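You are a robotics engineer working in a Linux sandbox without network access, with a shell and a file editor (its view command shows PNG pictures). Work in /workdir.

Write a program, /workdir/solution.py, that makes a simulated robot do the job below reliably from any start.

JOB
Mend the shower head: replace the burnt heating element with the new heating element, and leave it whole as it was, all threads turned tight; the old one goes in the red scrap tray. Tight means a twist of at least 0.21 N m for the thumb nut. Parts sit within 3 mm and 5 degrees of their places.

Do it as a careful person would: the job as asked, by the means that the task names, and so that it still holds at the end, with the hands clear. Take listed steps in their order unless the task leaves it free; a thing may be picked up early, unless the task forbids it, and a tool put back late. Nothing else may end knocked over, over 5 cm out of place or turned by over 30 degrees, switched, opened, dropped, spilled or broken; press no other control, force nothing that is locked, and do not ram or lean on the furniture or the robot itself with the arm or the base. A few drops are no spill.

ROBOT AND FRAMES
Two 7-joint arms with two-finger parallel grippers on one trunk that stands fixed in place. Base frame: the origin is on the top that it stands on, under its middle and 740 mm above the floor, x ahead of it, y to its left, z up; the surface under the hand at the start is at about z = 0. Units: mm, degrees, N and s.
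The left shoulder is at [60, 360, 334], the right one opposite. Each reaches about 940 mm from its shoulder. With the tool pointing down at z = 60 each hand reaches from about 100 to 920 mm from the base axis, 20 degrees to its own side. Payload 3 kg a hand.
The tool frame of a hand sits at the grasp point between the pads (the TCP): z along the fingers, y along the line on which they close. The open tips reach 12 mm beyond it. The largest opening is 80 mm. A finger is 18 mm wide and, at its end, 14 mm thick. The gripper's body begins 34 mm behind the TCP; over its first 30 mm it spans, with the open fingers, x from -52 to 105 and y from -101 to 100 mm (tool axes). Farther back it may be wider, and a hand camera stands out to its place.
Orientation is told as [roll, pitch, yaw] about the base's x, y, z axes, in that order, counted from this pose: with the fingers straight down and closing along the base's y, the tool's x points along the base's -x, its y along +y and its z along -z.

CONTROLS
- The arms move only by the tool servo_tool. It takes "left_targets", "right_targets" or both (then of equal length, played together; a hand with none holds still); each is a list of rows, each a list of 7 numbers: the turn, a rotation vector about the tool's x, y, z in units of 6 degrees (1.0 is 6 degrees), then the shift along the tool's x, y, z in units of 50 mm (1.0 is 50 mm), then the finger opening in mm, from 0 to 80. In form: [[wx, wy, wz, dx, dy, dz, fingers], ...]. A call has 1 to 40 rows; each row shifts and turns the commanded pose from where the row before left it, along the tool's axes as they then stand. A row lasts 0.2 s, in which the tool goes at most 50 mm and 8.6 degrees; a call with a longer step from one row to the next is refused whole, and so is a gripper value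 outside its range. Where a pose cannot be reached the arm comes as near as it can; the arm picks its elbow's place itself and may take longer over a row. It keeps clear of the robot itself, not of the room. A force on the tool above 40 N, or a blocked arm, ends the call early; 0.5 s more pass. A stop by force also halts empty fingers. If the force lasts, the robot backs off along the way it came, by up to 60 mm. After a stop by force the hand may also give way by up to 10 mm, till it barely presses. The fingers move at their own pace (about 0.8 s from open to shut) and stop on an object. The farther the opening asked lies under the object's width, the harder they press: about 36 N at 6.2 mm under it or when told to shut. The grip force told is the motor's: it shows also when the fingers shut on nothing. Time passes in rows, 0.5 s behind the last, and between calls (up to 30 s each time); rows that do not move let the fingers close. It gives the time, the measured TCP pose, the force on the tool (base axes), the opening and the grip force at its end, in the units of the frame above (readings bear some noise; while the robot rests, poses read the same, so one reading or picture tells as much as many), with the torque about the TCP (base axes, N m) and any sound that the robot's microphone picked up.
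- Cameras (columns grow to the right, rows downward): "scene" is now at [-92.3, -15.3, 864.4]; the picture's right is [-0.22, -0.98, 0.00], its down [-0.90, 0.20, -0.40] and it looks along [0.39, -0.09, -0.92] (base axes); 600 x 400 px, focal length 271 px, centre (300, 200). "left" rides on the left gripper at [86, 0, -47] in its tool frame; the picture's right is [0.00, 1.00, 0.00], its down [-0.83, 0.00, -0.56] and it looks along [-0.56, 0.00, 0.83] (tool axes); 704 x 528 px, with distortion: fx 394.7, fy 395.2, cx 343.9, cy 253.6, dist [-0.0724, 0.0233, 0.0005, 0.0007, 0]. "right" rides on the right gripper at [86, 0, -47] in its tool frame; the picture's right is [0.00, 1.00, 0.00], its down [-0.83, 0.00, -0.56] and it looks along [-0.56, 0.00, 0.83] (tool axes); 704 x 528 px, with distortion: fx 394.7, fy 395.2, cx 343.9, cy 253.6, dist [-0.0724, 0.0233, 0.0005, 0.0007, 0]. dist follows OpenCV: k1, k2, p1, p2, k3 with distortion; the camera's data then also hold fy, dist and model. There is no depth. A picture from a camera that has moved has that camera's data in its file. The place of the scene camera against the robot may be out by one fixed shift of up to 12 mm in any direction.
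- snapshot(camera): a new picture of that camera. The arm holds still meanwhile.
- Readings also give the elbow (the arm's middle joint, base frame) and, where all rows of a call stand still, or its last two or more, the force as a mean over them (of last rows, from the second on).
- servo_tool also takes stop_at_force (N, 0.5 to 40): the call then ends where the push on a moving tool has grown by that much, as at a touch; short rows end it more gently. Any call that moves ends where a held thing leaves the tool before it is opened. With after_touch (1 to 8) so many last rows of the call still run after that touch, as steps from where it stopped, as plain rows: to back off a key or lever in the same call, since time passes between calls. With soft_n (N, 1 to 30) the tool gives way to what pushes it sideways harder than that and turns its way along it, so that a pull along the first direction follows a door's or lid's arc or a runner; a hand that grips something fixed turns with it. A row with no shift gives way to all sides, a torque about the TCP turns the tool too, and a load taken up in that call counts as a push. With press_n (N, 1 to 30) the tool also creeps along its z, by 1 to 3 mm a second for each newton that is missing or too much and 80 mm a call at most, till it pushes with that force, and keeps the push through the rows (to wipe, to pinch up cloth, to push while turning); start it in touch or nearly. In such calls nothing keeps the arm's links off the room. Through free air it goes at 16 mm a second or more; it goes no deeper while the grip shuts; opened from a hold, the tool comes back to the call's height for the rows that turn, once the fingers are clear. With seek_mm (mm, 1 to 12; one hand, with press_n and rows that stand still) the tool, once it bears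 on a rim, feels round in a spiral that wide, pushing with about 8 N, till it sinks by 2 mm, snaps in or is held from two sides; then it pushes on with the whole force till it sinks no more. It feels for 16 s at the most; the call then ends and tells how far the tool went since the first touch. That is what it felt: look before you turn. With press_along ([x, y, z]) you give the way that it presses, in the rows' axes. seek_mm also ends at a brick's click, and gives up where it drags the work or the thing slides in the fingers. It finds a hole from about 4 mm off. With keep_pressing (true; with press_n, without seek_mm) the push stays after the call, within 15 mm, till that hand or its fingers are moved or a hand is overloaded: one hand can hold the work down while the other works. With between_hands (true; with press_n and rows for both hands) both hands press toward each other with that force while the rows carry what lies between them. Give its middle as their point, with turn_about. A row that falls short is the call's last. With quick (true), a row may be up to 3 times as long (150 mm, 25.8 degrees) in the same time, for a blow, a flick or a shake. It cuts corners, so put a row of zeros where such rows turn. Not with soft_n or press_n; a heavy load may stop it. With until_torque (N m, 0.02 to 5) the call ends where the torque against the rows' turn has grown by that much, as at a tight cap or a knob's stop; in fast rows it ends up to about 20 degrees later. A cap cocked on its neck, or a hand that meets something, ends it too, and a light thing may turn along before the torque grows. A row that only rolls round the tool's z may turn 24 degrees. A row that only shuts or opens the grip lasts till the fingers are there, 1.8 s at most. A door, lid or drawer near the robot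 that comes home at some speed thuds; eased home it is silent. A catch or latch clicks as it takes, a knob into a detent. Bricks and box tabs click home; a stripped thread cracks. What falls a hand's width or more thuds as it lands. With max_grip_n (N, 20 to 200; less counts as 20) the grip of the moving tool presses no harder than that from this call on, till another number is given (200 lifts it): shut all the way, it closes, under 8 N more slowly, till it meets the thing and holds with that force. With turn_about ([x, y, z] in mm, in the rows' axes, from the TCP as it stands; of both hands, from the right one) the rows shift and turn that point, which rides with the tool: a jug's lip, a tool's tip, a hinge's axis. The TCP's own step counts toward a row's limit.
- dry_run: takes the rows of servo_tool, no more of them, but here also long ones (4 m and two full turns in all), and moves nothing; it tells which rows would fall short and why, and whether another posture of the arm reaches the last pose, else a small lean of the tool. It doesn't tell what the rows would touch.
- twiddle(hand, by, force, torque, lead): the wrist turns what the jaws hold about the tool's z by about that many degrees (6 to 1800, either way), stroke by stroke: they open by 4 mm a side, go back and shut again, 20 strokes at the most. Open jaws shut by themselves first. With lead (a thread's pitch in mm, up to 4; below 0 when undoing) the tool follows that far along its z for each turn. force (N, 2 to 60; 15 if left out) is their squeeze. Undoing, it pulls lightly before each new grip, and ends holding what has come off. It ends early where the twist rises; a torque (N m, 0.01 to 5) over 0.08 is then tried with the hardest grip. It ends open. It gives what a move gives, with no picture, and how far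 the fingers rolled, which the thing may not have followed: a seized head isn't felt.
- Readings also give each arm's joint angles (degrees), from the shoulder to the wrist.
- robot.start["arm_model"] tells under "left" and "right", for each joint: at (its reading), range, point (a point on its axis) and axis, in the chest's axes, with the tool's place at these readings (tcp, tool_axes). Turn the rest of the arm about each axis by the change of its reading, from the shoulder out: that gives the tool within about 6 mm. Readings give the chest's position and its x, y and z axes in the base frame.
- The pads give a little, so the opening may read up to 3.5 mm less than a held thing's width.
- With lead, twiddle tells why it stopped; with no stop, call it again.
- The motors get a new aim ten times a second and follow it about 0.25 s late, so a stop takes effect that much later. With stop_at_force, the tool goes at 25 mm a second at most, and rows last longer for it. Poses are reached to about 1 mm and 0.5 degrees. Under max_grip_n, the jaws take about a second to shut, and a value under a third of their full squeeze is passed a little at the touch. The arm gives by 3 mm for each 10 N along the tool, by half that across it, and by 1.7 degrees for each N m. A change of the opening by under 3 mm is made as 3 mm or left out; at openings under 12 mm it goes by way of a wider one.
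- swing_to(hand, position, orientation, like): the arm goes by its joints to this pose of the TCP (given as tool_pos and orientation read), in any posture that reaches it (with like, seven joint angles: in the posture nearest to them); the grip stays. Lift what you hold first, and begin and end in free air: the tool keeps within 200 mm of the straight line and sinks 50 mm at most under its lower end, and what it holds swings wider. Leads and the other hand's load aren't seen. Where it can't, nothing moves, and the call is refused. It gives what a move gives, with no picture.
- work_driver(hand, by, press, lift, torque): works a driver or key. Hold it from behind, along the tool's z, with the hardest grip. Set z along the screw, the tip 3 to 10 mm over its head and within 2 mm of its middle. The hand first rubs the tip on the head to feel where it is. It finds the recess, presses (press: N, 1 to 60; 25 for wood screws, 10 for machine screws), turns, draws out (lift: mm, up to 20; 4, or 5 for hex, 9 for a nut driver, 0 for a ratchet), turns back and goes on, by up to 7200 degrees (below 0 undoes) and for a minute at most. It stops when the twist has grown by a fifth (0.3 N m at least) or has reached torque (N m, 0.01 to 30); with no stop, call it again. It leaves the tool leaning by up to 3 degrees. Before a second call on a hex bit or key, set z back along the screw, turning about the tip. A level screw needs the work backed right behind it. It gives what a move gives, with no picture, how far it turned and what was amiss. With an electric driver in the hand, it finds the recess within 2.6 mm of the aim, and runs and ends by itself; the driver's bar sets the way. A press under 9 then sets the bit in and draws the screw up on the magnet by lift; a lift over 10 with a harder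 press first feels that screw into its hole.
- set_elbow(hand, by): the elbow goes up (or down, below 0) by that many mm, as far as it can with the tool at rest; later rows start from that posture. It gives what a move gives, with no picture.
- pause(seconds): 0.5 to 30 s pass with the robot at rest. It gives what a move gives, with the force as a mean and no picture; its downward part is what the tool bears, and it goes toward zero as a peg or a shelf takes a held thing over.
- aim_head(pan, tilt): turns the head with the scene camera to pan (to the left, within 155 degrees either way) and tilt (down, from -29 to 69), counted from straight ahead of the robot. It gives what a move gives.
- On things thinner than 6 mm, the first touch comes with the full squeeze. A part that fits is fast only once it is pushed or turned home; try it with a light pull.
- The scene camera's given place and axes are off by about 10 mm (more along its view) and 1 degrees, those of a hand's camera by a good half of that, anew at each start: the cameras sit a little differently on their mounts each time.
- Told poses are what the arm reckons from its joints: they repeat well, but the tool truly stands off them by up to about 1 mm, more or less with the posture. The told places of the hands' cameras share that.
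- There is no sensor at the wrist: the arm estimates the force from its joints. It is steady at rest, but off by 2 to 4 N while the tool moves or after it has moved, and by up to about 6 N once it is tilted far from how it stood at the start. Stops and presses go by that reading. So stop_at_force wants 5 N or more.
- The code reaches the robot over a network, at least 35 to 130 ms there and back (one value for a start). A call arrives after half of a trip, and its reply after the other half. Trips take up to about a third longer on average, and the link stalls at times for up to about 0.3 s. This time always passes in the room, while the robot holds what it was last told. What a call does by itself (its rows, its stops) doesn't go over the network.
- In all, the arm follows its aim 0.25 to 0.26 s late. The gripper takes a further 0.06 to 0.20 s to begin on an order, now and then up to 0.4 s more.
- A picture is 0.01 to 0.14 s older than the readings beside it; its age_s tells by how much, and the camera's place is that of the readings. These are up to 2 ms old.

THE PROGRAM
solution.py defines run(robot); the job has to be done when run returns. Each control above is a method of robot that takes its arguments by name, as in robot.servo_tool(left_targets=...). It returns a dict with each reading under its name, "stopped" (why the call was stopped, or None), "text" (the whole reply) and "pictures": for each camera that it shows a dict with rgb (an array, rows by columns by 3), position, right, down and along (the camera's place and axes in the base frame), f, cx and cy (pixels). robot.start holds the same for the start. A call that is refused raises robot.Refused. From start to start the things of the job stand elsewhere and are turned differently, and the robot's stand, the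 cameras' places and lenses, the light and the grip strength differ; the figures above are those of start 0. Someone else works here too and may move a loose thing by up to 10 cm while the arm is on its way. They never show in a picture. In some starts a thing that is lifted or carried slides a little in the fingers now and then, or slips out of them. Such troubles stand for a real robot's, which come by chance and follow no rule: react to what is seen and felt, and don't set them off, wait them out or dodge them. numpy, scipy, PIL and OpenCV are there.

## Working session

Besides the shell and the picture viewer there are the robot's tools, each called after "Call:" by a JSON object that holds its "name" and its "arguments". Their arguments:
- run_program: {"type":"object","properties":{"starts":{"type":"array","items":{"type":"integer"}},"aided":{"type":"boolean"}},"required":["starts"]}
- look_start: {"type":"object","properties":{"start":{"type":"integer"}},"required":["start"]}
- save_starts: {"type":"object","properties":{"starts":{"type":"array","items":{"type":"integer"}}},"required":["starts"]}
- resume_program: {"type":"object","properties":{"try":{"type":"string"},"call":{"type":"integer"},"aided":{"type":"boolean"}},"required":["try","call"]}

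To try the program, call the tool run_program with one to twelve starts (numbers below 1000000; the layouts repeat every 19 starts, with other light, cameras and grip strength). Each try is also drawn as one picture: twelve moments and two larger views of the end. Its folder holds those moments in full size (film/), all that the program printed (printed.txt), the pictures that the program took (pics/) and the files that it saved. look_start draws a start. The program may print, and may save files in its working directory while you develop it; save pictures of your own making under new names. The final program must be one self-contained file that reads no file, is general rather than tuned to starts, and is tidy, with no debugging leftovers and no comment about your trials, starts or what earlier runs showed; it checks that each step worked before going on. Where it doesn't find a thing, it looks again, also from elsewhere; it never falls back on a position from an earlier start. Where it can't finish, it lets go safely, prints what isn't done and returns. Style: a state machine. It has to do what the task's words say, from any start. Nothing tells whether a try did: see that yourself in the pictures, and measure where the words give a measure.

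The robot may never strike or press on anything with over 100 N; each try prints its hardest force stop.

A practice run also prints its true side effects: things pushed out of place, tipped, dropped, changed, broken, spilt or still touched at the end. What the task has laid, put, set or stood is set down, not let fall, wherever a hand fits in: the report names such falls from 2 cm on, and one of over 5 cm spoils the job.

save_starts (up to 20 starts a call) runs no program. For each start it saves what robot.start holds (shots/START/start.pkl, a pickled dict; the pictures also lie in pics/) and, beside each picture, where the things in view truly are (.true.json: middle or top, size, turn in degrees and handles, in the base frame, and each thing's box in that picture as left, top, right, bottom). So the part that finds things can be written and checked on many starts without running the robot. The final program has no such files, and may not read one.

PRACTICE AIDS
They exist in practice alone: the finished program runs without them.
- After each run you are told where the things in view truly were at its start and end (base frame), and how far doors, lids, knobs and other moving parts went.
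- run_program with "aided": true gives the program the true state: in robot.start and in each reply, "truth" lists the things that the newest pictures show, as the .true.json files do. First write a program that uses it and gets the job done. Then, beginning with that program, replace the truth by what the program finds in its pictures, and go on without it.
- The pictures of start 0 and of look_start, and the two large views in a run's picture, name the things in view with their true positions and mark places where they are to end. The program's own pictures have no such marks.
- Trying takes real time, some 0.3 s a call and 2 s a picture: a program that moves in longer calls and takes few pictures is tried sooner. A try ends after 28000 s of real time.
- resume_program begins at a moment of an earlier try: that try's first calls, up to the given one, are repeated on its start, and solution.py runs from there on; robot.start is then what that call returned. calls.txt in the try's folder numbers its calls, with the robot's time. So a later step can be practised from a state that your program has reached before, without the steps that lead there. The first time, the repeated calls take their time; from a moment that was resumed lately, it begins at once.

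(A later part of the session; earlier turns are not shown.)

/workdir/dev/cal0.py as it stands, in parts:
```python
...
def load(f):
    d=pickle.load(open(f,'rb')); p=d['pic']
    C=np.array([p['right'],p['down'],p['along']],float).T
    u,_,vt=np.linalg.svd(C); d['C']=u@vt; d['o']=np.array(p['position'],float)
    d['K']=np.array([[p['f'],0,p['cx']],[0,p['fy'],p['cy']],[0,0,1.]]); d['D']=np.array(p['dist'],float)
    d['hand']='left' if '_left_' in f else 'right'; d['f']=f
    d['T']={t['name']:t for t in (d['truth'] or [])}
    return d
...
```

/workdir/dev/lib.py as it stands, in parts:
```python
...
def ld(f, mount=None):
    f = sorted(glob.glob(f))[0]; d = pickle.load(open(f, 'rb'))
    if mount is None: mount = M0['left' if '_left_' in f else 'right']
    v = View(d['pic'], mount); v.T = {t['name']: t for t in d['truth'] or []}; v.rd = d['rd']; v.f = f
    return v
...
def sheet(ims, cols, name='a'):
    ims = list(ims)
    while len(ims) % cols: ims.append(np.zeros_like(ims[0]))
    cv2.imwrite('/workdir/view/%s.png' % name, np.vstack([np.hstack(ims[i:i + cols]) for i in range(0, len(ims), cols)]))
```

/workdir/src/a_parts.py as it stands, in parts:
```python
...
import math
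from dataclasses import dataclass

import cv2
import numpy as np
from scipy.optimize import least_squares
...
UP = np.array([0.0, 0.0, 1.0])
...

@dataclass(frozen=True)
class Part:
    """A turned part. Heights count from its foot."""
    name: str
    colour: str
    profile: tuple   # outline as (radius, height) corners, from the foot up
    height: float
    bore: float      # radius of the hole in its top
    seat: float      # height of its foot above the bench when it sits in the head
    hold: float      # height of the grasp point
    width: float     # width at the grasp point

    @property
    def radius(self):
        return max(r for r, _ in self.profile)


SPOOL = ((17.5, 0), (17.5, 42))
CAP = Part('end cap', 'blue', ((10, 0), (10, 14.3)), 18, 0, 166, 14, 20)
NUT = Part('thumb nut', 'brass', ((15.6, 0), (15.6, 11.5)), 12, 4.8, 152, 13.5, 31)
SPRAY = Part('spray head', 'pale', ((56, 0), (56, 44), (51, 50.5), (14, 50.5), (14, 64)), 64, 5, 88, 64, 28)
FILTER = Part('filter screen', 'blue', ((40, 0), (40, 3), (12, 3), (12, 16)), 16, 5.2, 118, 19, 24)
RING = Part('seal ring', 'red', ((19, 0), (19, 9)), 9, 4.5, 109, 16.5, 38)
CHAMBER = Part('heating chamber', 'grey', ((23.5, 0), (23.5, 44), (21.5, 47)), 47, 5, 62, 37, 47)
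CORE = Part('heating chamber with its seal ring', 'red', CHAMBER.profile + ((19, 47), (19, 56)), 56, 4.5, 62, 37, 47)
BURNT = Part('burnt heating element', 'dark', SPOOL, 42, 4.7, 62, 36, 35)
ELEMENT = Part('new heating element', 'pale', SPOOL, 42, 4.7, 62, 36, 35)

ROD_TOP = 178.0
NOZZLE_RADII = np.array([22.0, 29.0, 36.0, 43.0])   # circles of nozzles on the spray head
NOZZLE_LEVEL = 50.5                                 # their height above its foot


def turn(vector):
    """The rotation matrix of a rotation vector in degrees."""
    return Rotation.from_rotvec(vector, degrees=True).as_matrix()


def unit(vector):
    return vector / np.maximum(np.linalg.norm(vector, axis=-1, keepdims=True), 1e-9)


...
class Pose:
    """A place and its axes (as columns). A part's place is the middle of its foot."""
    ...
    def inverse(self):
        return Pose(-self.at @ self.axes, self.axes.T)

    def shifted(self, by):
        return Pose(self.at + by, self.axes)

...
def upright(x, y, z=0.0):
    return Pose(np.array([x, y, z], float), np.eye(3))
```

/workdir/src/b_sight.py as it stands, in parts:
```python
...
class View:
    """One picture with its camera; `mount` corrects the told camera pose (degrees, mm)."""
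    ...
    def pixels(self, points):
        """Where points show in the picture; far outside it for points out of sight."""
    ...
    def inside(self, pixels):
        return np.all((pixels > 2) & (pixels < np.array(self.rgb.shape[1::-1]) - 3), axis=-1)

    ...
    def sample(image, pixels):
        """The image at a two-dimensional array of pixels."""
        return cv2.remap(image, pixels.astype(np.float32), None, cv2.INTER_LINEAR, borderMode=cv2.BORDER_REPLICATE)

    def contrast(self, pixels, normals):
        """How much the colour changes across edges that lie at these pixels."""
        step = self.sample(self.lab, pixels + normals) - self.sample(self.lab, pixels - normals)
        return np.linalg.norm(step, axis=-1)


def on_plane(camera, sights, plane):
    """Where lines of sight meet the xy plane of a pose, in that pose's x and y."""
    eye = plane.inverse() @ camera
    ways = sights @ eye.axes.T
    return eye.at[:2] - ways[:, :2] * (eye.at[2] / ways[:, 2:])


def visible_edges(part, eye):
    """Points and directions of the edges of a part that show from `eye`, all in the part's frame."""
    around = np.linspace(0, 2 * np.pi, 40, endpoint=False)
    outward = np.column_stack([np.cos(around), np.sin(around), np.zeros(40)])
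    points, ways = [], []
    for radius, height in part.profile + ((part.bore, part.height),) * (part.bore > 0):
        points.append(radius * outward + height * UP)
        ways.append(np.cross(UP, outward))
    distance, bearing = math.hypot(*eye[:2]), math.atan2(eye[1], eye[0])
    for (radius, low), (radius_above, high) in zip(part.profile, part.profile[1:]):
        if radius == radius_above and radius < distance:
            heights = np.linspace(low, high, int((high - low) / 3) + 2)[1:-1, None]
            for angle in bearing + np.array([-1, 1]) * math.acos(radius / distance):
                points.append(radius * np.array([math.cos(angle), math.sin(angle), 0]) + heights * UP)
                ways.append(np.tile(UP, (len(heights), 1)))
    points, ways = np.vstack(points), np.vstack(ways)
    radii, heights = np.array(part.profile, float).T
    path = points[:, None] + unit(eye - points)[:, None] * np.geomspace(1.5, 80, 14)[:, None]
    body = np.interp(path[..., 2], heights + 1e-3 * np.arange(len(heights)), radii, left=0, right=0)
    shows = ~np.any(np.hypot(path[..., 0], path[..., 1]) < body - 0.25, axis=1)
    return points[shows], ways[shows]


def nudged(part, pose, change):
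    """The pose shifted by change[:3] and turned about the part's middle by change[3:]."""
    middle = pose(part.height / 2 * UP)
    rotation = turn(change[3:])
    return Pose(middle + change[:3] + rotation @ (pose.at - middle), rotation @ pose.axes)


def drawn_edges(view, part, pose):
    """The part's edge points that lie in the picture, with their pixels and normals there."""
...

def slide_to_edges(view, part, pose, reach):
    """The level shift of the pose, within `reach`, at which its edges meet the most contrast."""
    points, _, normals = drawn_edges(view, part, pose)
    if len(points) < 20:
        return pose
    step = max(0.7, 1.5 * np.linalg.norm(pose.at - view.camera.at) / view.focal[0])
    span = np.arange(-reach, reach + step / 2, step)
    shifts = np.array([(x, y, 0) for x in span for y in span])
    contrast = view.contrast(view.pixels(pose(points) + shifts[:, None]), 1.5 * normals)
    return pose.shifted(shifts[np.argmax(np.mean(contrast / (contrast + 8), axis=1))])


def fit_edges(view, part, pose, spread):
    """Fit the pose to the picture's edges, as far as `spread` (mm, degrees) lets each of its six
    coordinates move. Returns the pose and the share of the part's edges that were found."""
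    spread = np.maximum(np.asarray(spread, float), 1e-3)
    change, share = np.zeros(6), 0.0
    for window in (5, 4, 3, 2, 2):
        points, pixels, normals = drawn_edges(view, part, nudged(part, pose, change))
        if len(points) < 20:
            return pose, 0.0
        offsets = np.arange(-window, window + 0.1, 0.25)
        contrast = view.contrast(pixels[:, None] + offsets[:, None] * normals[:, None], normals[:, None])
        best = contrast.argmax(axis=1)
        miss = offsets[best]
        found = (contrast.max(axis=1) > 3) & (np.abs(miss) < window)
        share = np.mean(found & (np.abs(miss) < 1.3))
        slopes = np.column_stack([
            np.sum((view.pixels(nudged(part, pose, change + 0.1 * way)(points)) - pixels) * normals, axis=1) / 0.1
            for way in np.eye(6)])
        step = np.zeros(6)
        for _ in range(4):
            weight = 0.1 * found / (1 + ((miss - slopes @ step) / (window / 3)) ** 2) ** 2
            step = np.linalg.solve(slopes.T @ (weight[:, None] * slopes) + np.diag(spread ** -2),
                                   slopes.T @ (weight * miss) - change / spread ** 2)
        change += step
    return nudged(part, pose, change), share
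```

```bash
cd /workdir; cat runs/025_start0/printed.txt | cut -c1-900; grep -h '^[0-9]' runs/025_start*/printed.txt
```

```text
['arm_model', 'chest axes', 'chest position', 'clock', 'head pan, tilt', 'left_elbow', 'left_finger_gap', 'left_ft_torque', 'left_grasp_force', 'left_joint angles', 'left_orientation', 'left_tool_pos', 'left_wrist_force', 'pictures', 'right_elbow', 'right_finger_gap', 'right_ft_torque', 'right_grasp_force', 'right_joint angles', 'right_orientation', 'right_tool_pos', 'right_wrist_force', 'stopped', 'text', 'truth']
{'stopped': None, 'text': 'every row is in reach', 'every row is in reach': '', 'truth': [{'name': 'heating element', 'centre': [227.0, 206.0, 21.0], 'size': [35.0, 35.0, 42.0], 'yaw': -1.0, 'tilt': 0, 'foot_top_z': [0.0, 42.0]}, {'name': 'spray head', 'centre': [270.0, 40.0, 120.0], 'size': [112.0, 112.0, 64.0], 'yaw': -90.0, 'tilt': 0, 'foot_top_z': [88.0, 152.0]}, {'name': 'thumb nut', 'centre': [270.0, 40.0, 158.0], 'size': [32.0, 32.0, 12.0], 'yaw': -90.0, 'tilt': 0, 'foot_top_z': [152.0, 164.0]}, {'name': 'end cap', 'centre': [270.0, 40.0, 175.0], 'size': [20.0, 20.0, 18.0], 'yaw': -90.0, 'tilt': 0, 'foot_top_z': [166.0, 184.0]}, {'name': 'scrap', 'top': [320.0, -260.0, 4.0], 'size': [114.0, 94.0], 'yaw': -90.0}, {'name': 'washer tin', 'centre': [640.0, 500.0, 159.0], 'size': [58.0, 58.0, 85.0], 'yaw': -90.0, 'tilt': 0, 'foot_top_z': [116.0, 201.0]}, {'name': 'putty tin', 'centre':
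{'stopped': None, 'text': 'left hand would fall short: row 2 (row 2: the arm is stretched; short by 327.0 mm and 0.0 degrees; no clear posture reaches the last pose from here)', 'left hand would fall short': 'row 2 (row 2: the arm is stretched; short by 327.0 mm and 0.0 degrees; no clear posture reaches the last pose from here)', 'truth': [{'name': 'heating element', 'centre': [227.0, 206.0, 21.0], 'size': [35.0, 35.0, 42.0], 'yaw': -1.0, 'tilt': 0, 'foot_top_z': [0.0, 42.0]}, {'name': 'spray head', 'centre': [270.0, 40.0, 120.0], 'size': [112.0, 112.0, 64.0], 'yaw': -90.0, 'tilt': 0, 'foot_top_z': [88.0, 152.0]}, {'name': 'thumb nut', 'centre': [270.0, 40.0, 158.0], 'size': [32.0, 32.0, 12.0], 'yaw': -90.0, 'tilt': 0, 'foot_top_z': [152.0, 164.0]}, {'name': 'end cap', 'centre': [270.0, 40.0, 175.0], 'size': [20.0, 20.0, 18.0], 'yaw': -90.0, 'tilt': 0, 'foot_top_z': [166.0, 184.0]}, {'na
{'stopped': None, 'text': 'left hand would fall short: row 1 (row 1: the arm would meet the other arm; short by 90.0 mm and 0.0 degrees; no clear posture reaches the last pose from here; it does with the tool turned by [-30.0, 0.0, 0.0] degrees about the base axes)', 'left hand would fall short': 'row 1 (row 1: the arm would meet the other arm; short by 90.0 mm and 0.0 degrees; no clear posture reaches the last pose from here; it does with the tool turned by [-30.0, 0.0, 0.0] degrees about the base axes)', 'truth': [{'name': 'heating element', 'centre': [227.0, 206.0, 21.0], 'size': [35.0, 35.0, 42.0], 'yaw': -1.0, 'tilt': 0, 'foot_top_z': [0.0, 42.0]}, {'name': 'spray head', 'centre': [270.0, 40.0, 120.0], 'size': [112.0, 112.0, 64.0], 'yaw': -90.0, 'tilt': 0, 'foot_top_z': [88.0, 152.0]}, {'name': 'thumb nut', 'centre': [270.0, 40.0, 158.0], 'size': [32.0, 32.0, 12.0], 'yaw': -90.0, 't
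{'stopped': None, 'text': 'every row is in reach', 'every row is in reach': '', 'truth': [{'name': 'heating element', 'centre': [227.0, 206.0, 21.0], 'size': [35.0, 35.0, 42.0], 'yaw': -1.0, 'tilt': 0, 'foot_top_z': [0.0, 42.0]}, {'name': 'spray head', 'centre': [270.0, 40.0, 120.0], 'size': [112.0, 112.0, 64.0], 'yaw': -90.0, 'tilt': 0, 'foot_top_z': [88.0, 152.0]}, {'name': 'thumb nut', 'centre': [270.0, 40.0, 158.0], 'size': [32.0, 32.0, 12.0], 'yaw': -90.0, 'tilt': 0, 'foot_top_z': [152.0, 164.0]}, {'name': 'end cap', 'centre': [270.0, 40.0, 175.0], 'size': [20.0, 20.0, 18.0], 'yaw': -90.0, 'tilt': 0, 'foot_top_z': [166.0, 184.0]}, {'name': 'scrap', 'top': [320.0, -260.0, 4.0], 'size': [114.0, 94.0], 'yaw': -90.0}, {'name': 'washer tin', 'centre': [640.0, 500.0, 159.0], 'size': [58.0, 58.0, 85.0], 'yaw': -90.0, 'tilt': 0, 'foot_top_z': [116.0, 201.0]}, {'name': 'putty tin', 'centre':
9.0 6.4105384349823 1798412656.6531298
17.6 11.76499056816101 1798412662.007581
26.2 16.856217622756958 1798412667.0988078
34.8 22.269596576690674 1798412672.5121868
['chest axes', 'chest position', 'clock', 'head pan, tilt', "left joints allow a turn about the tool's z of", 'left_elbow', 'left_finger_gap', 'left_ft_torque', 'left_grasp_force', 'left_joint angles', 'left_orientation', 'left_tool_pos', 'left_wrist_force', 'pictures', 'right_elbow', 'right_finger_gap', 'right_ft_torque', 'right_grasp_force', 'right_joint angles', 'right_orientation', 'right_tool_pos', 'right_wrist_force', 'stopped', 'text', 'truth'] clock: 34.8
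left_tool_pos: [458.1, 259.9, 429.3]
left_orientation: [0.0, 0.0, 0.0]
left_wrist_force: [-1.4, -3.2, -0.5]
left_ft_torque: [0.42, -0.15, 0.03]
left_finger_gap: 80.0
left_grasp_force: 0.1
left_joint angles: [7.9, -27.1, 5.2, 131.6, 2.4, 75.5, 12.0]
left_elbow: [-11.1, 361.8, 652.7]
right_tool_pos: [486.8, -226.0, 442.9]
right_orientation: [0.0, 0.0, 0.0]
right_wrist_force: [0.0, -0.1, 0.2]
right_ft_torque: [0.01, -0.01, 0.0]
right_finger_gap: 80.0
right_grasp_force: 0.1
right_joint angles: [6.0, -20.8, 9.8, 123.9, 3.5, 76.7, 14.4]
right_elbow: [21.9, -350.0, 657.8]
left joints allow a turn about the tool's z of: [280.0, -160.0]
chest position: [0.0, 0.1, 334.1]
chest axes: [[1.0, 0.0, 0.0], [0.0, 1.0, 0.0], [0.0, 0.0, 1.0]]
head pan, tilt: [-12.7, 66.6]
9.0 6.4105384349823 1798412656.6531298
17.6 11.76499056816101 1798412662.007581
26.2 16.856217622756958 1798412667.0988078
34.8 22.269596576690674 1798412672.5121868
8.8 6.0908002853393555 1798412656.088779
17.4 11.382121324539185 1798412661.380099
25.9 16.75055956840515 1798412666.7485373
34.5 22.12808847427368 1798412672.1260662
8.9 6.756985664367676 1798412656.2460585
17.4 11.72150993347168 1798412661.2105823
26.0 16.621999740600586 1798412666.1110716
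34.6 22.63585591316223 1798412672.1249278
8.9 6.00576114654541 1798412656.3463092
17.5 11.065460681915283 1798412661.4060075
26.0 16.86693000793457 1798412667.2074769
34.6 22.54089617729187 1798412672.8814428
```

```bash
cd /workdir; cat > dev/t3.py <<'EOF'
exec(open('dev/lib.py').read())
import json
def tint(v):
    L=np.log(cv2.GaussianBlur(v.rgb.astype(np.float32),(0,0),0.7)+8); T=np.dstack([L[...,0]-L[...,1],L[...,2]-L[...,1],L[...,1]])
    g=np.array([(x,y,0) for x in range(0,450,8) for y in range(-550,550,8)],float); px=v.pixels(g); px=px[v.inside(px)]
    s=v.sample(T,px[None])[0]; gr=-(s[:,0]+s[:,1]); m=np.median(s[gr>np.percentile(gr,55)],axis=0)
    return T-m,m
for k in range(19):
    st=pickle.load(open('shots/%d/start.pkl'%k,'rb')); v=View(st['pictures']['scene']); T,m=tint(v)
    tr={t['name']:t for t in json.load(open('shots/%d/pics/000_scene.true.json'%k))['things']}
    out=[]
    def box(n,f,q=85):
        if n not in tr: return np.zeros(3)
        b=tr[n]['box']; s=T[b[1]:b[3]+1,b[0]:b[2]+1].reshape(-1,3); w=f(s); return np.median(s[w>=np.percentile(w,q)],axis=0)
    px=v.pixels(np.array(tr['scrap']['top'])).astype(int)
    print(k,'mat',m,'el',box('heating element',lambda s:s[:,2],75),'cap',box('end cap',lambda s:s[:,1]-s[:,0]),'head',box('spray head',lambda s:s[:,2],50),'tray',T[px[1],px[0]])
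print('hand')
for f,n,off in [('024*/my01*','end cap',(0,0,16)),('024*/my03*','end cap',(0,0,16)),('019*/my13*','thumb nut',(10,0,12)),('019*/my14*','thumb nut',(10,0,12)),('019*/my10*','spray head',(47,0,50)),('008*/my05*','filter screen',(8,0,16)),('019*/my01*','heating element',(10,0,42)),('019*/my04*','seal ring',(0,-8,9)),('012*/my09*','burnt heating element',(0,-10,42)),('012*/my05*','burnt heating element',(0,-10,42)),('016*/my07*','filter screen',(0,-10,16))]:
    v=ld('runs/'+f); T,m=tint(v); t=v.T[n]; px=v.pixels(np.array(t['centre'][:2]+[t['foot_top_z'][0]])+off).astype(int); print(f,n,m,T[px[1],px[0]])
EOF
python3 dev/t3.py
```

```text
0 mat [-0.16 -0.2   4.85] el [0.19 0.09 0.62] cap [-0.19  0.59 -0.39] head [0.17 0.15 0.54] tray [ 1.37 -0.02 -0.85]
1 mat [-0.1  -0.22  4.81] el [0.14 0.12 0.7 ] cap [-0.16  0.56 -0.05] head [0.13 0.18 0.64] tray [ 1.4  -0.06 -0.95]
2 mat [-0.07 -0.22  4.85] el [0.15 0.08 0.57] cap [-0.2   0.62 -0.28] head [0.12 0.16 0.52] tray [ 1.4  -0.05 -0.93]
3 mat [-0.16 -0.15  4.68] el [0.18 0.08 0.72] cap [-0.25  0.6  -0.2 ] head [0.16 0.14 0.67] tray [ 1.39 -0.05 -0.77]
4 mat [-0.22 -0.08  4.81] el [0.18 0.06 0.64] cap [-0.14  0.57 -0.33] head [0.16 0.12 0.55] tray [ 1.37 -0.02 -0.85]
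5 mat [-0.18 -0.16  4.73] el [0.18 0.07 0.7 ] cap [-0.17  0.59 -0.18] head [0.15 0.14 0.66] tray [ 1.32 -0.07 -0.84]
6 mat [-0.1  -0.21  4.8 ] el [0.15 0.08 0.63] cap [-0.1   0.53 -0.05] head [0.13 0.15 0.57] tray [ 1.42 -0.13 -1.05]
7 mat [-0.1  -0.21  4.88] el [0.12 0.12 0.67] cap [-0.15  0.58 -0.22] head [0.14 0.16 0.58] tray [ 1.39 -0.05 -1.02]
8 mat [-0.07 -0.23  4.87] el [0.14 0.08 0.6 ] cap [-0.16  0.6  -0.28] head [0.13 0.15 0.54] tray [ 1.39 -0.05 -0.91]
9 mat [-0.16 -0.18  4.54] el [0.2  0.07 0.77] cap [-0.22  0.64 -0.17] head [0.17 0.15 0.75] tray [ 1.42 -0.02 -0.8 ]
10 mat [-0.12 -0.18  4.7 ] el [0.19 0.08 0.74] cap [-0.18  0.6  -0.18] head [0.17 0.14 0.66] tray [ 1.35  0.   -0.77]
11 mat [-0.17 -0.15  4.79] el [0.19 0.09 0.72] cap [-0.2   0.59 -0.24] head [0.17 0.13 0.63] tray [ 1.52 -0.14 -1.18]
12 mat [-0.19 -0.13  4.72] el [0.2  0.06 0.78] cap [-0.07  0.53 -0.14] head [0.18 0.11 0.68] tray [ 1.43 -0.05 -0.87]
13 mat [-0.16 -0.15  4.88] el [0.18 0.07 0.62] cap [-0.18  0.62 -0.57] head [0.17 0.11 0.46] tray [ 1.28 -0.03 -0.71]
14 mat [-0.11 -0.22  4.78] el [0.16 0.1  0.66] cap [-0.18  0.59 -0.43] head [0.15 0.12 0.46] tray [ 1.4  -0.05 -0.98]
15 mat [-0.13 -0.19  4.77] el [0.16 0.09 0.71] cap [-0.16  0.58 -0.2 ] head [0.15 0.14 0.61] tray [ 1.4  -0.08 -0.94]
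16 mat [-0.14 -0.2   4.75] el [0.18 0.08 0.66] cap [-0.16  0.58 -0.15] head [0.15 0.15 0.59] tray [ 1.4  -0.05 -0.88]
17 mat [-0.13 -0.21  4.52] el [0.18 0.08 0.79] cap [-0.18  0.64 -0.23] head [0.16 0.15 0.7 ] tray [ 1.38  0.01 -0.75]
18 mat [-0.14 -0.17  4.98] el [0.14 0.1  0.58] cap [-0.14  0.57 -0.49] head [0.16 0.12 0.45] tray [ 1.24 -0.01 -0.65]
hand
024*/my01* end cap [-0.12 -0.27  4.54] [-0.29  0.69 -0.27]
024*/my03* end cap [-0.13 -0.24  4.67] [-0.43  0.71 -1.06]
019*/my13* thumb nut [-0.15 -0.22  4.74] [ 0.51 -0.92 -0.06]
019*/my14* thumb nut [-0.13 -0.22  4.77] [ 0.53 -0.98 -0.12]
019*/my10* spray head [-0.15 -0.22  4.7 ] [0.18 0.15 0.49]
008*/my05* filter screen [-0.14 -0.21  4.72] [-0.4   0.68 -0.2 ]
019*/my01* heating element [-0.14 -0.21  4.77] [0.19 0.08 0.54]
019*/my04* seal ring [-0.18 -0.18  4.87] [ 1.21 -0.34 -0.68]
012*/my09* burnt heating element [-0.17 -0.17  4.9 ] [ 0.29  0.03 -0.67]
012*/my05* burnt heating element [-0.17 -0.2   4.87] [ 0.27  0.03 -0.66]
016*/my07* filter screen [-0.17 -0.17  4.88] [-0.56  0.76 -0.89]
```

```bash
cd /workdir; python3 - <<'EOF'
s=open('src/a_parts.py').read()
s=s.replace("from dataclasses import dataclass\n","from dataclasses import dataclass\nfrom enum import Enum, auto\nfrom functools import cached_property\n")
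a=s.index("@dataclass(frozen=True)"); b=s.index("ROD_TOP =")
s=s[:a]+'''@dataclass(frozen=True)
class Part:
    """A turned part. Heights count from its foot."""
    name: str
    colour: str      # of its top
    profile: tuple   # outline as (radius, height) corners, from the foot up
    bore: float      # radius of the hole in its top
    seat: float      # height of its foot above the bench when it sits in the head
    hold: float      # height of the grasp point
    width: float     # width at the grasp point
    tilt: float      # the hand's tilt at the head: a part deep on the rod needs the palm out of the way

    @property
    def radius(self):
        return max(radius for radius, _ in self.profile)

    @property
    def height(self):
        return self.profile[-1][1]


SLANT = 47.0
SPOOL = ((17.5, 0), (17.5, 42))
TUBE = ((23.5, 0), (23.5, 44), (21.5, 47))
CAP = Part('end cap', 'blue', ((10, 0), (10, 14.3), (5, 17.5)), 0, 166, 14, 20, 0)
NUT = Part('thumb nut', 'brass', ((15.6, 0), (15.6, 11.8)), 4.8, 152, 13.7, 31, 0)
SPRAY = Part('spray head', 'pale', ((56, 0), (56, 44), (51, 50.5), (14, 50.5), (14, 64)), 5, 88, 64.2, 28, 0)
FILTER = Part('filter screen', 'blue', ((40, 0), (40, 3), (12, 3), (12, 16)), 5.2, 118, 19.3, 24, SLANT)
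RING = Part('seal ring', 'red', ((19, 0), (19, 9)), 4.5, 109, 16.5, 38, SLANT)
CHAMBER = Part('heating chamber', 'grey', TUBE, 5, 62, 37, 47, SLANT)
CORE = Part('heating chamber with seal ring', 'red', TUBE + ((19, 47), (19, 56)), 4.5, 62, 37, 47, SLANT)
BURNT = Part('burnt heating element', 'dark', SPOOL, 4.7, 62, 37, 35, SLANT)
ELEMENT = Part('new heating element', 'pale', SPOOL, 4.7, 62, 36, 35, SLANT)

'''+s[b:]
s=s.replace("ROD_TOP = 178.0\n","""ROD_TOP = 178.0
BOWL_RADIUS, BOWL_RIM = 56.0, 88.0
PIPE_TOP, PIPE_REACH = 78.0, 170.0                  # the pipe and its flange, from the head's axis
THREAD_PITCH, THREAD_START = 1.25, 160.0            # the nut's foot meets the thread at that height
TIGHT = 0.21                                        # N m
TRAY_SIZE, TRAY_RIM, TRAY_FLOOR = (100.0, 120.0), 28.0, 4.0
""")
open('src/a_parts.py','w').write(s)

s=open('src/b_sight.py').read()
s=s.replace('''        return np.linalg.norm(step, axis=-1)

''','''        return np.linalg.norm(step, axis=-1)

    def pixel_size(self, point):
        return np.linalg.norm(point - self.camera.at) / self.focal[0]

    @cached_property
    def colours(self):
        """A mask for each colour, judged against the mat so that light and colour cast drop out."""
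        log = np.log(cv2.GaussianBlur(self.rgb.astype(np.float32), (0, 0), 0.7) + 8)
        tint = np.dstack([log[..., 0] - log[..., 1], log[..., 2] - log[..., 1], log[..., 1]])
        bench = self.pixels(level_grid(np.array([225.0, 0, 0]), 225, 600, 8)).reshape(-1, 2)
        bench = bench[self.inside(bench)]
        seen = self.sample(tint, bench[None])[0] if len(bench) > 100 else tint[::8, ::8].reshape(-1, 3)
        green = -seen[:, 0] - seen[:, 1]
        red, blue, light = np.moveaxis(tint - np.median(seen[green >= np.percentile(green, 55)], axis=0), -1, 0)
        plain = (red > 0.08) & (red < 0.6) & (red + blue > 0.17) & (blue - red < 0.3)
        masks = dict(mat=(red + blue < 0.15) & (red < 0.2) & (blue - red < 0.3) & (light > -1.2),
                     blue=blue - red > 0.45,
                     red=(red > 0.8) & (blue > -0.6),
                     brass=(blue < -0.5) & (red > 0.25) & (red < 0.8),
                     pale=plain & (light > 0.2),
                     grey=plain & (light < 0.4),
                     dark=plain & (light < -0.25))
        return {name: mask.astype(np.float32) for name, mask in masks.items()}

    def colour_at(self, colour, points):
        """For a two-dimensional array of points: 1 where they show that colour, else 0."""
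        pixels = self.pixels(points)
        return self.sample(self.colours[colour], pixels) * self.inside(pixels)


def level_grid(middle, reach_x, reach_y, step):
    """A level grid of points round `middle`, indexed by x and then y."""
    xs, ys = np.meshgrid(np.arange(-reach_x, reach_x + 1e-6, step), np.arange(-reach_y, reach_y + 1e-6, step),
                         indexing='ij')
    return middle + np.dstack([xs, ys, np.zeros_like(xs)])


def disc(radius):
    """A round mask with that radius in cells."""
    span = np.arange(-math.ceil(radius), math.ceil(radius) + 1)
    return (np.hypot(span[:, None], span) <= radius + 0.3).astype(np.uint8)

''',1)
a=s.index("def slide_to_edges"); b=s.index("def fit_edges")
s=s[:a]+'''def slide_to_edges(view, part, pose, reach, rise=0.0):
    """The pose shifted, by up to `reach` sideways and `rise` up or down, to where its edges meet most contrast."""
    points, _, normals = drawn_edges(view, part, pose)
    if len(points) < 20:
        return pose
    pixel = view.pixel_size(pose.at)
    step = max(0.7, 1.5 * pixel, reach / 12)
    level = level_grid(np.zeros(3), step * (reach // step), step * (reach // step), step).reshape(-1, 3)
    shifts = np.vstack([level + height * UP for height in np.arange(-rise, rise + 0.1, 2.0)])
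    contrast = view.contrast(view.pixels(pose(points) + shifts[:, None]), 0.8 * step / pixel * normals)
    return pose.shifted(shifts[np.argmax(np.mean(contrast / (contrast + 8), axis=1))])


'''+s[b:]
s=s.replace("    for window in (5, 4, 3, 2, 2):","    for window in np.round(np.geomspace(max(4, 1.5 / view.pixel_size(pose.at)), 2, 6)):")
s+='''
def colour_spots(view, colour, radius, around, reach):
    """Points at the level of `around` where a round patch of that colour and size shows, the best first."""
    cell = 2.0
    grid = level_grid(around, reach + radius + 10, reach + radius + 10, cell)
    shows = view.colour_at(colour, grid)
    inner, outer = (cv2.filter2D(shows, -1, disc(r / cell).astype(np.float32)) for r in (radius, radius + 9))
    area, ring_area = disc(radius / cell).sum(), disc((radius + 9) / cell).sum() - disc(radius / cell).sum()
    score = inner / area - (outer - inner) / ring_area
    peaks = (score >= cv2.dilate(score, disc(radius / cell))) & (score > 0.25)
    spots = []
    for spot in grid[peaks][np.argsort(-score[peaks])]:
        if np.linalg.norm(spot - around) <= reach and all(np.linalg.norm(spot - s) > radius for s in spots):
            spots.append(spot)
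    return spots[:4]


def find_standing(view, part, around, reach):
    """The part standing upright at the level of `around`: its pose and the share of its edges found."""
    radius, top = max((corner for corner in part.profile if corner[1] > 0), key=lambda corner: corner)
    if part is CORE:
        radius, top = part.profile[-1]
    best = None, 0.0
    for spot in colour_spots(view, part.colour, radius, around + top * UP, reach):
        pose = slide_to_edges(view, part, upright(*(spot - top * UP)), 10)
        best = max(best, fit_edges(view, part, pose, (3, 3, 0, 0, 0, 0)), key=lambda found: found[1])
    return best


def find_tray(view, around, reach):
    """The pose of the scrap tray, from the red patch of its size, or None."""
    cell = 2.0
    grid = level_grid(around * [1, 1, 0] + TRAY_RIM * UP, reach + 100, reach + 100, cell)
    red = cv2.morphologyEx((view.colour_at('red', grid) > 0.5).astype(np.uint8), cv2.MORPH_OPEN, disc(2))
    best, least = None, 24.0
    for outline in cv2.findContours(red, cv2.RETR_EXTERNAL, cv2.CHAIN_APPROX_SIMPLE)[0]:
        corners = cv2.boxPoints(cv2.minAreaRect(grid[outline[:, 0, 1], outline[:, 0, 0], :2].astype(np.float32)))
        short, long = sorted(np.diff(corners[:3].astype(float), axis=0), key=np.linalg.norm)
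        misfit = np.abs(np.linalg.norm([short, long], axis=1) - TRAY_SIZE).max()
        if misfit < least:
            best = Pose(np.append(corners.mean(axis=0), 0), turn(math.degrees(math.atan2(*short[::-1])) * UP))
            least = misfit
    return best


def nozzle_misses(camera, sights, spray):
    """How far the nozzles seen lie off their circles on a spray head at that pose."""
    radii = np.linalg.norm(on_plane(camera, sights, spray @ upright(0, 0, NOZZLE_LEVEL)), axis=1)
    return radii - NOZZLE_RADII[np.abs(radii[:, None] - NOZZLE_RADII).argmin(axis=1)]


def find_nozzles(view, guess, reach):
    """The spray head's pose from its nozzles, near `guess`, and the lines of sight to them; or None."""
    grey = view.rgb.astype(np.float32).mean(axis=2)
    ground = cv2.morphologyEx(grey, cv2.MORPH_CLOSE, np.ones((13, 13), np.uint8))
    _, _, sizes, middles = cv2.connectedComponentsWithStats(((grey < 0.72 * ground) & (ground > 50)).astype(np.uint8))
    middles = middles[(sizes[:, 4] >= 2) & (sizes[:, 2:4].max(axis=1) < 14)]
    if len(middles) < 40:
        return None
    sights = view.sights(middles)
    shifts = level_grid(np.zeros(3), reach, reach, 1.5).reshape(-1, 3)
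    scores = []
    for rise in np.arange(-12, 12.1, 3):
        flat = on_plane(view.camera, sights, guess @ upright(0, 0, NOZZLE_LEVEL + rise))
        flat = flat[np.linalg.norm(flat, axis=1) < 45 + 1.5 * reach]
        radii = np.linalg.norm(flat - shifts[:, None, :2], axis=2)
        hits = np.exp(-np.abs(radii[..., None] - NOZZLE_RADII).min(axis=2) ** 2).sum(axis=1)
        scores.append((hits.max(), *(shifts[hits.argmax()] + rise * UP)))
    pose = guess @ upright(*max(scores)[1:])
    for scale in (0.8, 0.25):
        near = sights[np.abs(nozzle_misses(view.camera, sights, pose)) < 3 * scale]
        if len(near) < 40:
            return None
        fit = least_squares(lambda change: np.append(nozzle_misses(view.camera, near, nudged(SPRAY, pose, change)),
                                                     change / 100), np.zeros(6), loss='cauchy', f_scale=scale)
        pose = nudged(SPRAY, pose, fit.x)
    near = sights[np.abs(nozzle_misses(view.camera, sights, pose)) < 0.35]
    return (pose, near) if len(near) >= 40 else None


def calibrate(sightings):
    """A hand camera's mounting error and the head's axis, from (view, spray head pose, lines of sight) of
    the seated spray head."""
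    in_camera = [view.camera.inverse() @ pose for view, pose, _ in sightings]

    def misses(unknown):
        mount = Pose(unknown[3:6], turn(unknown[:3]))
        out = [unknown[:3] / 0.6, unknown[3:6] / 7]
        for (view, _, _), seen in zip(sightings, in_camera):
            spray = view.told @ mount @ seen
            out += [(spray(NOZZLE_LEVEL * UP) - [*unknown[6:], SPRAY.seat + NOZZLE_LEVEL]) / 0.4,
                    np.degrees(spray.axes[:2, 2]) / 0.15]
        return np.concatenate(out)

    fit = least_squares(misses, np.append(np.zeros(6), sightings[0][1].at[:2]))
    return fit.x[:6], np.append(fit.x[6:], 0)

'''
open('src/b_sight.py','w').write(s)
EOF
cat > src/c_room.py <<'EOF'

# --------------------------------------------------------------------------- room for the hand

def box_points(*spans):
    """Points on the faces of a box with these spans along x, y and z."""
    ticks = [np.linspace(low, high, math.ceil((high - low) / 20) + 1) for low, high in spans]
    points = np.stack(np.meshgrid(*ticks), -1).reshape(-1, 3)
    return points[np.any((points == np.min(spans, axis=1)) | (points == np.max(spans, axis=1)), axis=1)]


RIM = np.array([(math.cos(a), math.sin(a), 0) for a in np.linspace(0, 2 * np.pi, 12, endpoint=False)])
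WRIST = np.array([0.0, 0.0, -207.0])   # where the last two joints meet, in the tool's frame
GRIPPER = np.vstack([box_points((-22, 22), (-102, 102), (-126, -34)),   # body
                     box_points((-52, -30), (-20, 20), (-85, -45)),     # box on its back
                     box_points((70, 105), (-22, 22), (-80, -38)),      # camera
                     *(55 * RIM - depth * UP for depth in (130, 160, 190, 220, 250, 275))])
WRIST_BULGE = np.vstack([65 * RIM - 25 * UP, 35 * RIM - 62 * UP])


def hand_points(at, axes, opening, shoulder):
    """Points on the hand and wrist, for arrays of tool places and axes."""
    finger = np.vstack([box_points((-9, 9), (opening / 2, opening / 2 + 14), (-8, 12)),
                        box_points((-9, 9), (opening / 2 + 8, opening / 2 + 26), (-34, -20))])
    rigid = at[:, None] + np.vstack([GRIPPER, finger, finger * [1, -1, 1]]) @ axes.transpose(0, 2, 1)
    wrist, along = at + axes @ WRIST, axes[:, :, 2]
    forearm = (0.8 * shoulder + 0.2 * wrist) * [1, 1, 0] + 640 * UP - wrist
    bulge = wrist + 88 * unit(forearm - along * np.sum(forearm * along, axis=1, keepdims=True))
    return np.concatenate([rigid, bulge[:, None] + WRIST_BULGE], axis=1)


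class Bench:
    """How high things stand on the bench, on a grid, and where its mat lies bare."""
    CELL = 4.0
    GRID = level_grid(np.array([320.0, 0, 0]), 480, 800, CELL)

    def __init__(self, view, head, loose, shoulders):
        """From a scene picture; `loose` lists (place, radius) of the things that will be tracked apart."""
        bare = view.colour_at('mat', self.GRID) > 0.5
        for at, radius in loose:
            bare |= self.distance(at) < radius + 30
        covered = cv2.morphologyEx((~bare).astype(np.uint8), cv2.MORPH_OPEN, disc(1)) > 0
        near_head = self.distance(head) < PIPE_REACH
        ahead = covered & ~near_head & (self.GRID[..., 0] > head[0] + 110)
        front = cv2.morphologyEx(ahead.astype(np.uint8), cv2.MORPH_CLOSE, np.ones((1, 41), np.uint8))
        depth = self.CELL * np.cumsum(np.maximum.accumulate(front, axis=0), axis=0)
        self.furniture = np.where(depth > 0, np.minimum(120 + 1.1 * depth, 275), 0).astype(np.float32)
        self.furniture[covered & near_head & (self.GRID[..., 0] > head[0] + BOWL_RADIUS)] = PIPE_TOP
        self.furniture[self.distance(np.zeros(3)) < 75] = 900
        for shoulder in shoulders:
            self.furniture[self.distance(shoulder) < 105] = 400
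        free = ~covered & (self.furniture == 0)
        self.elbow_room = self.CELL * cv2.distanceTransform(free.astype(np.uint8), cv2.DIST_L2, 5)

    def distance(self, point):
        return np.linalg.norm(self.GRID[..., :2] - point[:2], axis=2)

    def read(self, values, points):
        cells = np.round((points[..., :2] - self.GRID[0, 0, :2]) / self.CELL).astype(int)
        return values[np.clip(cells[..., 0], 0, values.shape[0] - 1), np.clip(cells[..., 1], 0, values.shape[1] - 1)]

    def skyline(self, posts, tray):
        """The least height for the hand, with a narrow and with a wide margin, among the furniture,
        the tray and posts given as (place, radius, top)."""
        heights = self.furniture.copy()
        for at, radius, top in posts:
            heights = np.maximum(heights, np.float32(top) * (self.distance(at) < radius + 1))
        if tray is not None:
            over = np.all(np.abs(tray.inverse()(self.GRID)[..., :2]) < np.array(TRAY_SIZE) / 2, axis=2)
            heights = np.maximum(heights, np.float32(TRAY_RIM) * over)
        return [cv2.dilate(heights + np.float32(above) * (heights > 0), disc(beside / self.CELL))
                for beside, above in ((8, 3), (26, 12))]

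    def crowding(self, skyline, points):
        """For each set of hand points: 0 with room to spare, 1 in a narrow place, infinite where it touches."""
        narrow, wide = (np.any(points[..., 2] < self.read(heights, points) + 0.5, axis=-1) for heights in skyline)
        return np.where(narrow, np.inf, wide)

EOF
cat > dev/t4.py <<'EOF'
exec(open('dev/lib.py').read())
import json,time
ims=[]
for k in range(19):
    st=pickle.load(open('shots/%d/start.pkl'%k,'rb')); v=View(st['pictures']['scene']); t0=time.time()
    tr={t['name']:t for t in json.load(open('shots/%d/pics/000_scene.true.json'%k))['things']}
    mid=np.array([280.,0,0]); best=(None,0)
    res=[]
    for spot in colour_spots(v,'blue',10,mid+180*UP,400):
        res.append(fit_edges(v,SPRAY,slide_to_edges(v,SPRAY,upright(*spot[:2],88),12),(3,3,0,0,0,0))+(v.colour_at('pale',(spot*[1,1,0]+138*UP+np.array([30,40,48])[:,None,None]*RIM)).mean(),))
    res.sort(key=lambda r:-r[1]*r[2]); H=res[0][0].at*[1,1,0]
    e=H[:2]-tr['spray head']['centre'][:2]
    sp=colour_spots(v,'pale',17.5,mid+42*UP,450)
    el,sh=find_standing(v,ELEMENT,mid,450); tray=find_tray(v,mid,450)
    print(k,'head',e,[(round(r[1],2),round(float(r[2]),2)) for r in res],'el',el.at[:2]-tr['heating element']['centre'][:2]-e,round(sh,2),'first spot',sp[0][:2]-el.at[:2],len(sp),'tray',tray and tray.at[:2]-tr['scrap']['top'][:2]-e,round(time.time()-t0,1))
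    b=Bench(v,H,[(el.at,18),(tray.at,70)],[np.array([60,360,334.]),np.array([60,-360,334.])])
    im=np.dstack([np.clip(b.furniture,0,255),np.clip(b.elbow_room*4,0,255),v.colour_at('mat',b.GRID)*90]).astype(np.uint8)[::-1,::-1]
    ims.append(np.ascontiguousarray(im))
sheet(ims,4)
EOF
python3 dev/t4.py
```

```text
0 head [ 0.01 11.37] [(np.float64(0.65), 0.96), (np.float64(0.48), 0.85)] el [-3.63  1.78] 0.87 first spot [-0.88 -0.64] 4 tray [-7.01  4.63] 0.3
1 head [-13.19  -3.31] [(np.float64(0.6), 0.94)] el [-1.44  0.13] 0.89 first spot [0.13 0.69] 4 tray [-5.81  0.31] 0.2
2 head [ 0.65 -7.34] [(np.float64(0.73), 0.98), (np.float64(0.4), 0.87)] el [-5.47  0.86] 0.92 first spot [-0.68 -0.02] 4 tray [-4.65  3.34] 0.2
3 head [  4.55 -15.92] [(np.float64(0.76), 0.97), (np.float64(0.5), 0.82)] el [-3.58 -0.52] 0.94 first spot [-0.47 -0.06] 4 tray [-5.55  4.92] 0.2
4 head [13.21  4.36] [(np.float64(0.64), 0.96)] el [-0.78  2.45] 0.89 first spot [ 0.07 -0.32] 4 tray [-7.21 -3.36] 0.2
5 head [ -0.84 -16.12] [(np.float64(0.7), 0.97)] el [-3.94 -2.64] 0.89 first spot [-0.72  0.27] 4 tray [-5.16 -5.88] 0.2
6 head [ 12.28 -10.23] [(np.float64(0.61), 0.95)] el [-3.69  0.52] 0.67 first spot [-0.09 -0.79] 4 tray [-7.28  8.23] 0.2
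7 head [-13.78  -9.05] [(np.float64(0.62), 0.94)] el [-1.5   5.33] 0.92 first spot [-0.22  0.22] 4 tray [-15.22   2.05] 0.2
8 head [ 3.34 22.79] [(np.float64(0.64), 0.97)] el [2.01 7.94] 0.91 first spot [-0.85 -0.23] 4 tray [-4.34  5.21] 0.2
9 head [-1.15  1.95] [(np.float64(0.66), 0.97), (np.float64(0.48), 0.89)] el [-2.9  -0.54] 0.9 first spot [-0.45  0.09] 4 tray [-4.85  3.05] 0.2
10 head [-15.67  -3.57] [(np.float64(0.67), 0.97)] el [-4.05  0.88] 0.91 first spot [-0.78  0.19] 4 tray [-4.33 -0.43] 0.2
11 head [10.38  5.48] [(np.float64(0.71), 0.97)] el [-0.9   3.52] 0.93 first spot [-0.98 -0.5 ] 4 tray [-11.18   0.68] 0.2
12 head [ 3.71 -2.45] [(np.float64(0.59), 0.97)] el [-1.2  13.63] 0.91 first spot [-0.01  0.33] 4 tray [-10.71  14.45] 0.2
13 head [10.56 -2.74] [(np.float64(0.67), 0.95), (np.float64(0.47), 0.81)] el [0.11 6.83] 0.95 first spot [-0.17  0.4 ] 4 tray [-2.56 -1.26] 0.2
14 head [29.68 -0.02] [(np.float64(0.68), 0.9), (np.float64(0.44), 0.83)] el [-10.69   2.37] 0.91 first spot [-0.49  0.15] 4 tray [-13.68  -7.98] 0.2
15 head [17.45  3.69] [(np.float64(0.68), 0.95), (np.float64(0.47), 0.87)] el [-1.81  2.05] 0.91 first spot [-0.14 -0.24] 4 tray [-5.45  4.31] 0.2
16 head [ 4.95 -1.79] [(np.float64(0.79), 0.99)] el [-2.59  0.51] 0.91 first spot [ 0.14 -0.22] 4 tray [-7.95 -0.21] 0.2
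17 head [-17.24  19.7 ] [(np.float64(0.69), 0.95)] el [-5.07  2.82] 0.81 first spot [-1.19 -1.02] 4 tray [-10.76   3.3 ] 0.2
18 head [-10.75  17.02] [(np.float64(0.7), 0.96)] el [-2.05  4.84] 0.88 first spot [ 0.3  -0.37] 4 tray [-6.25  0.98] 0.2
```

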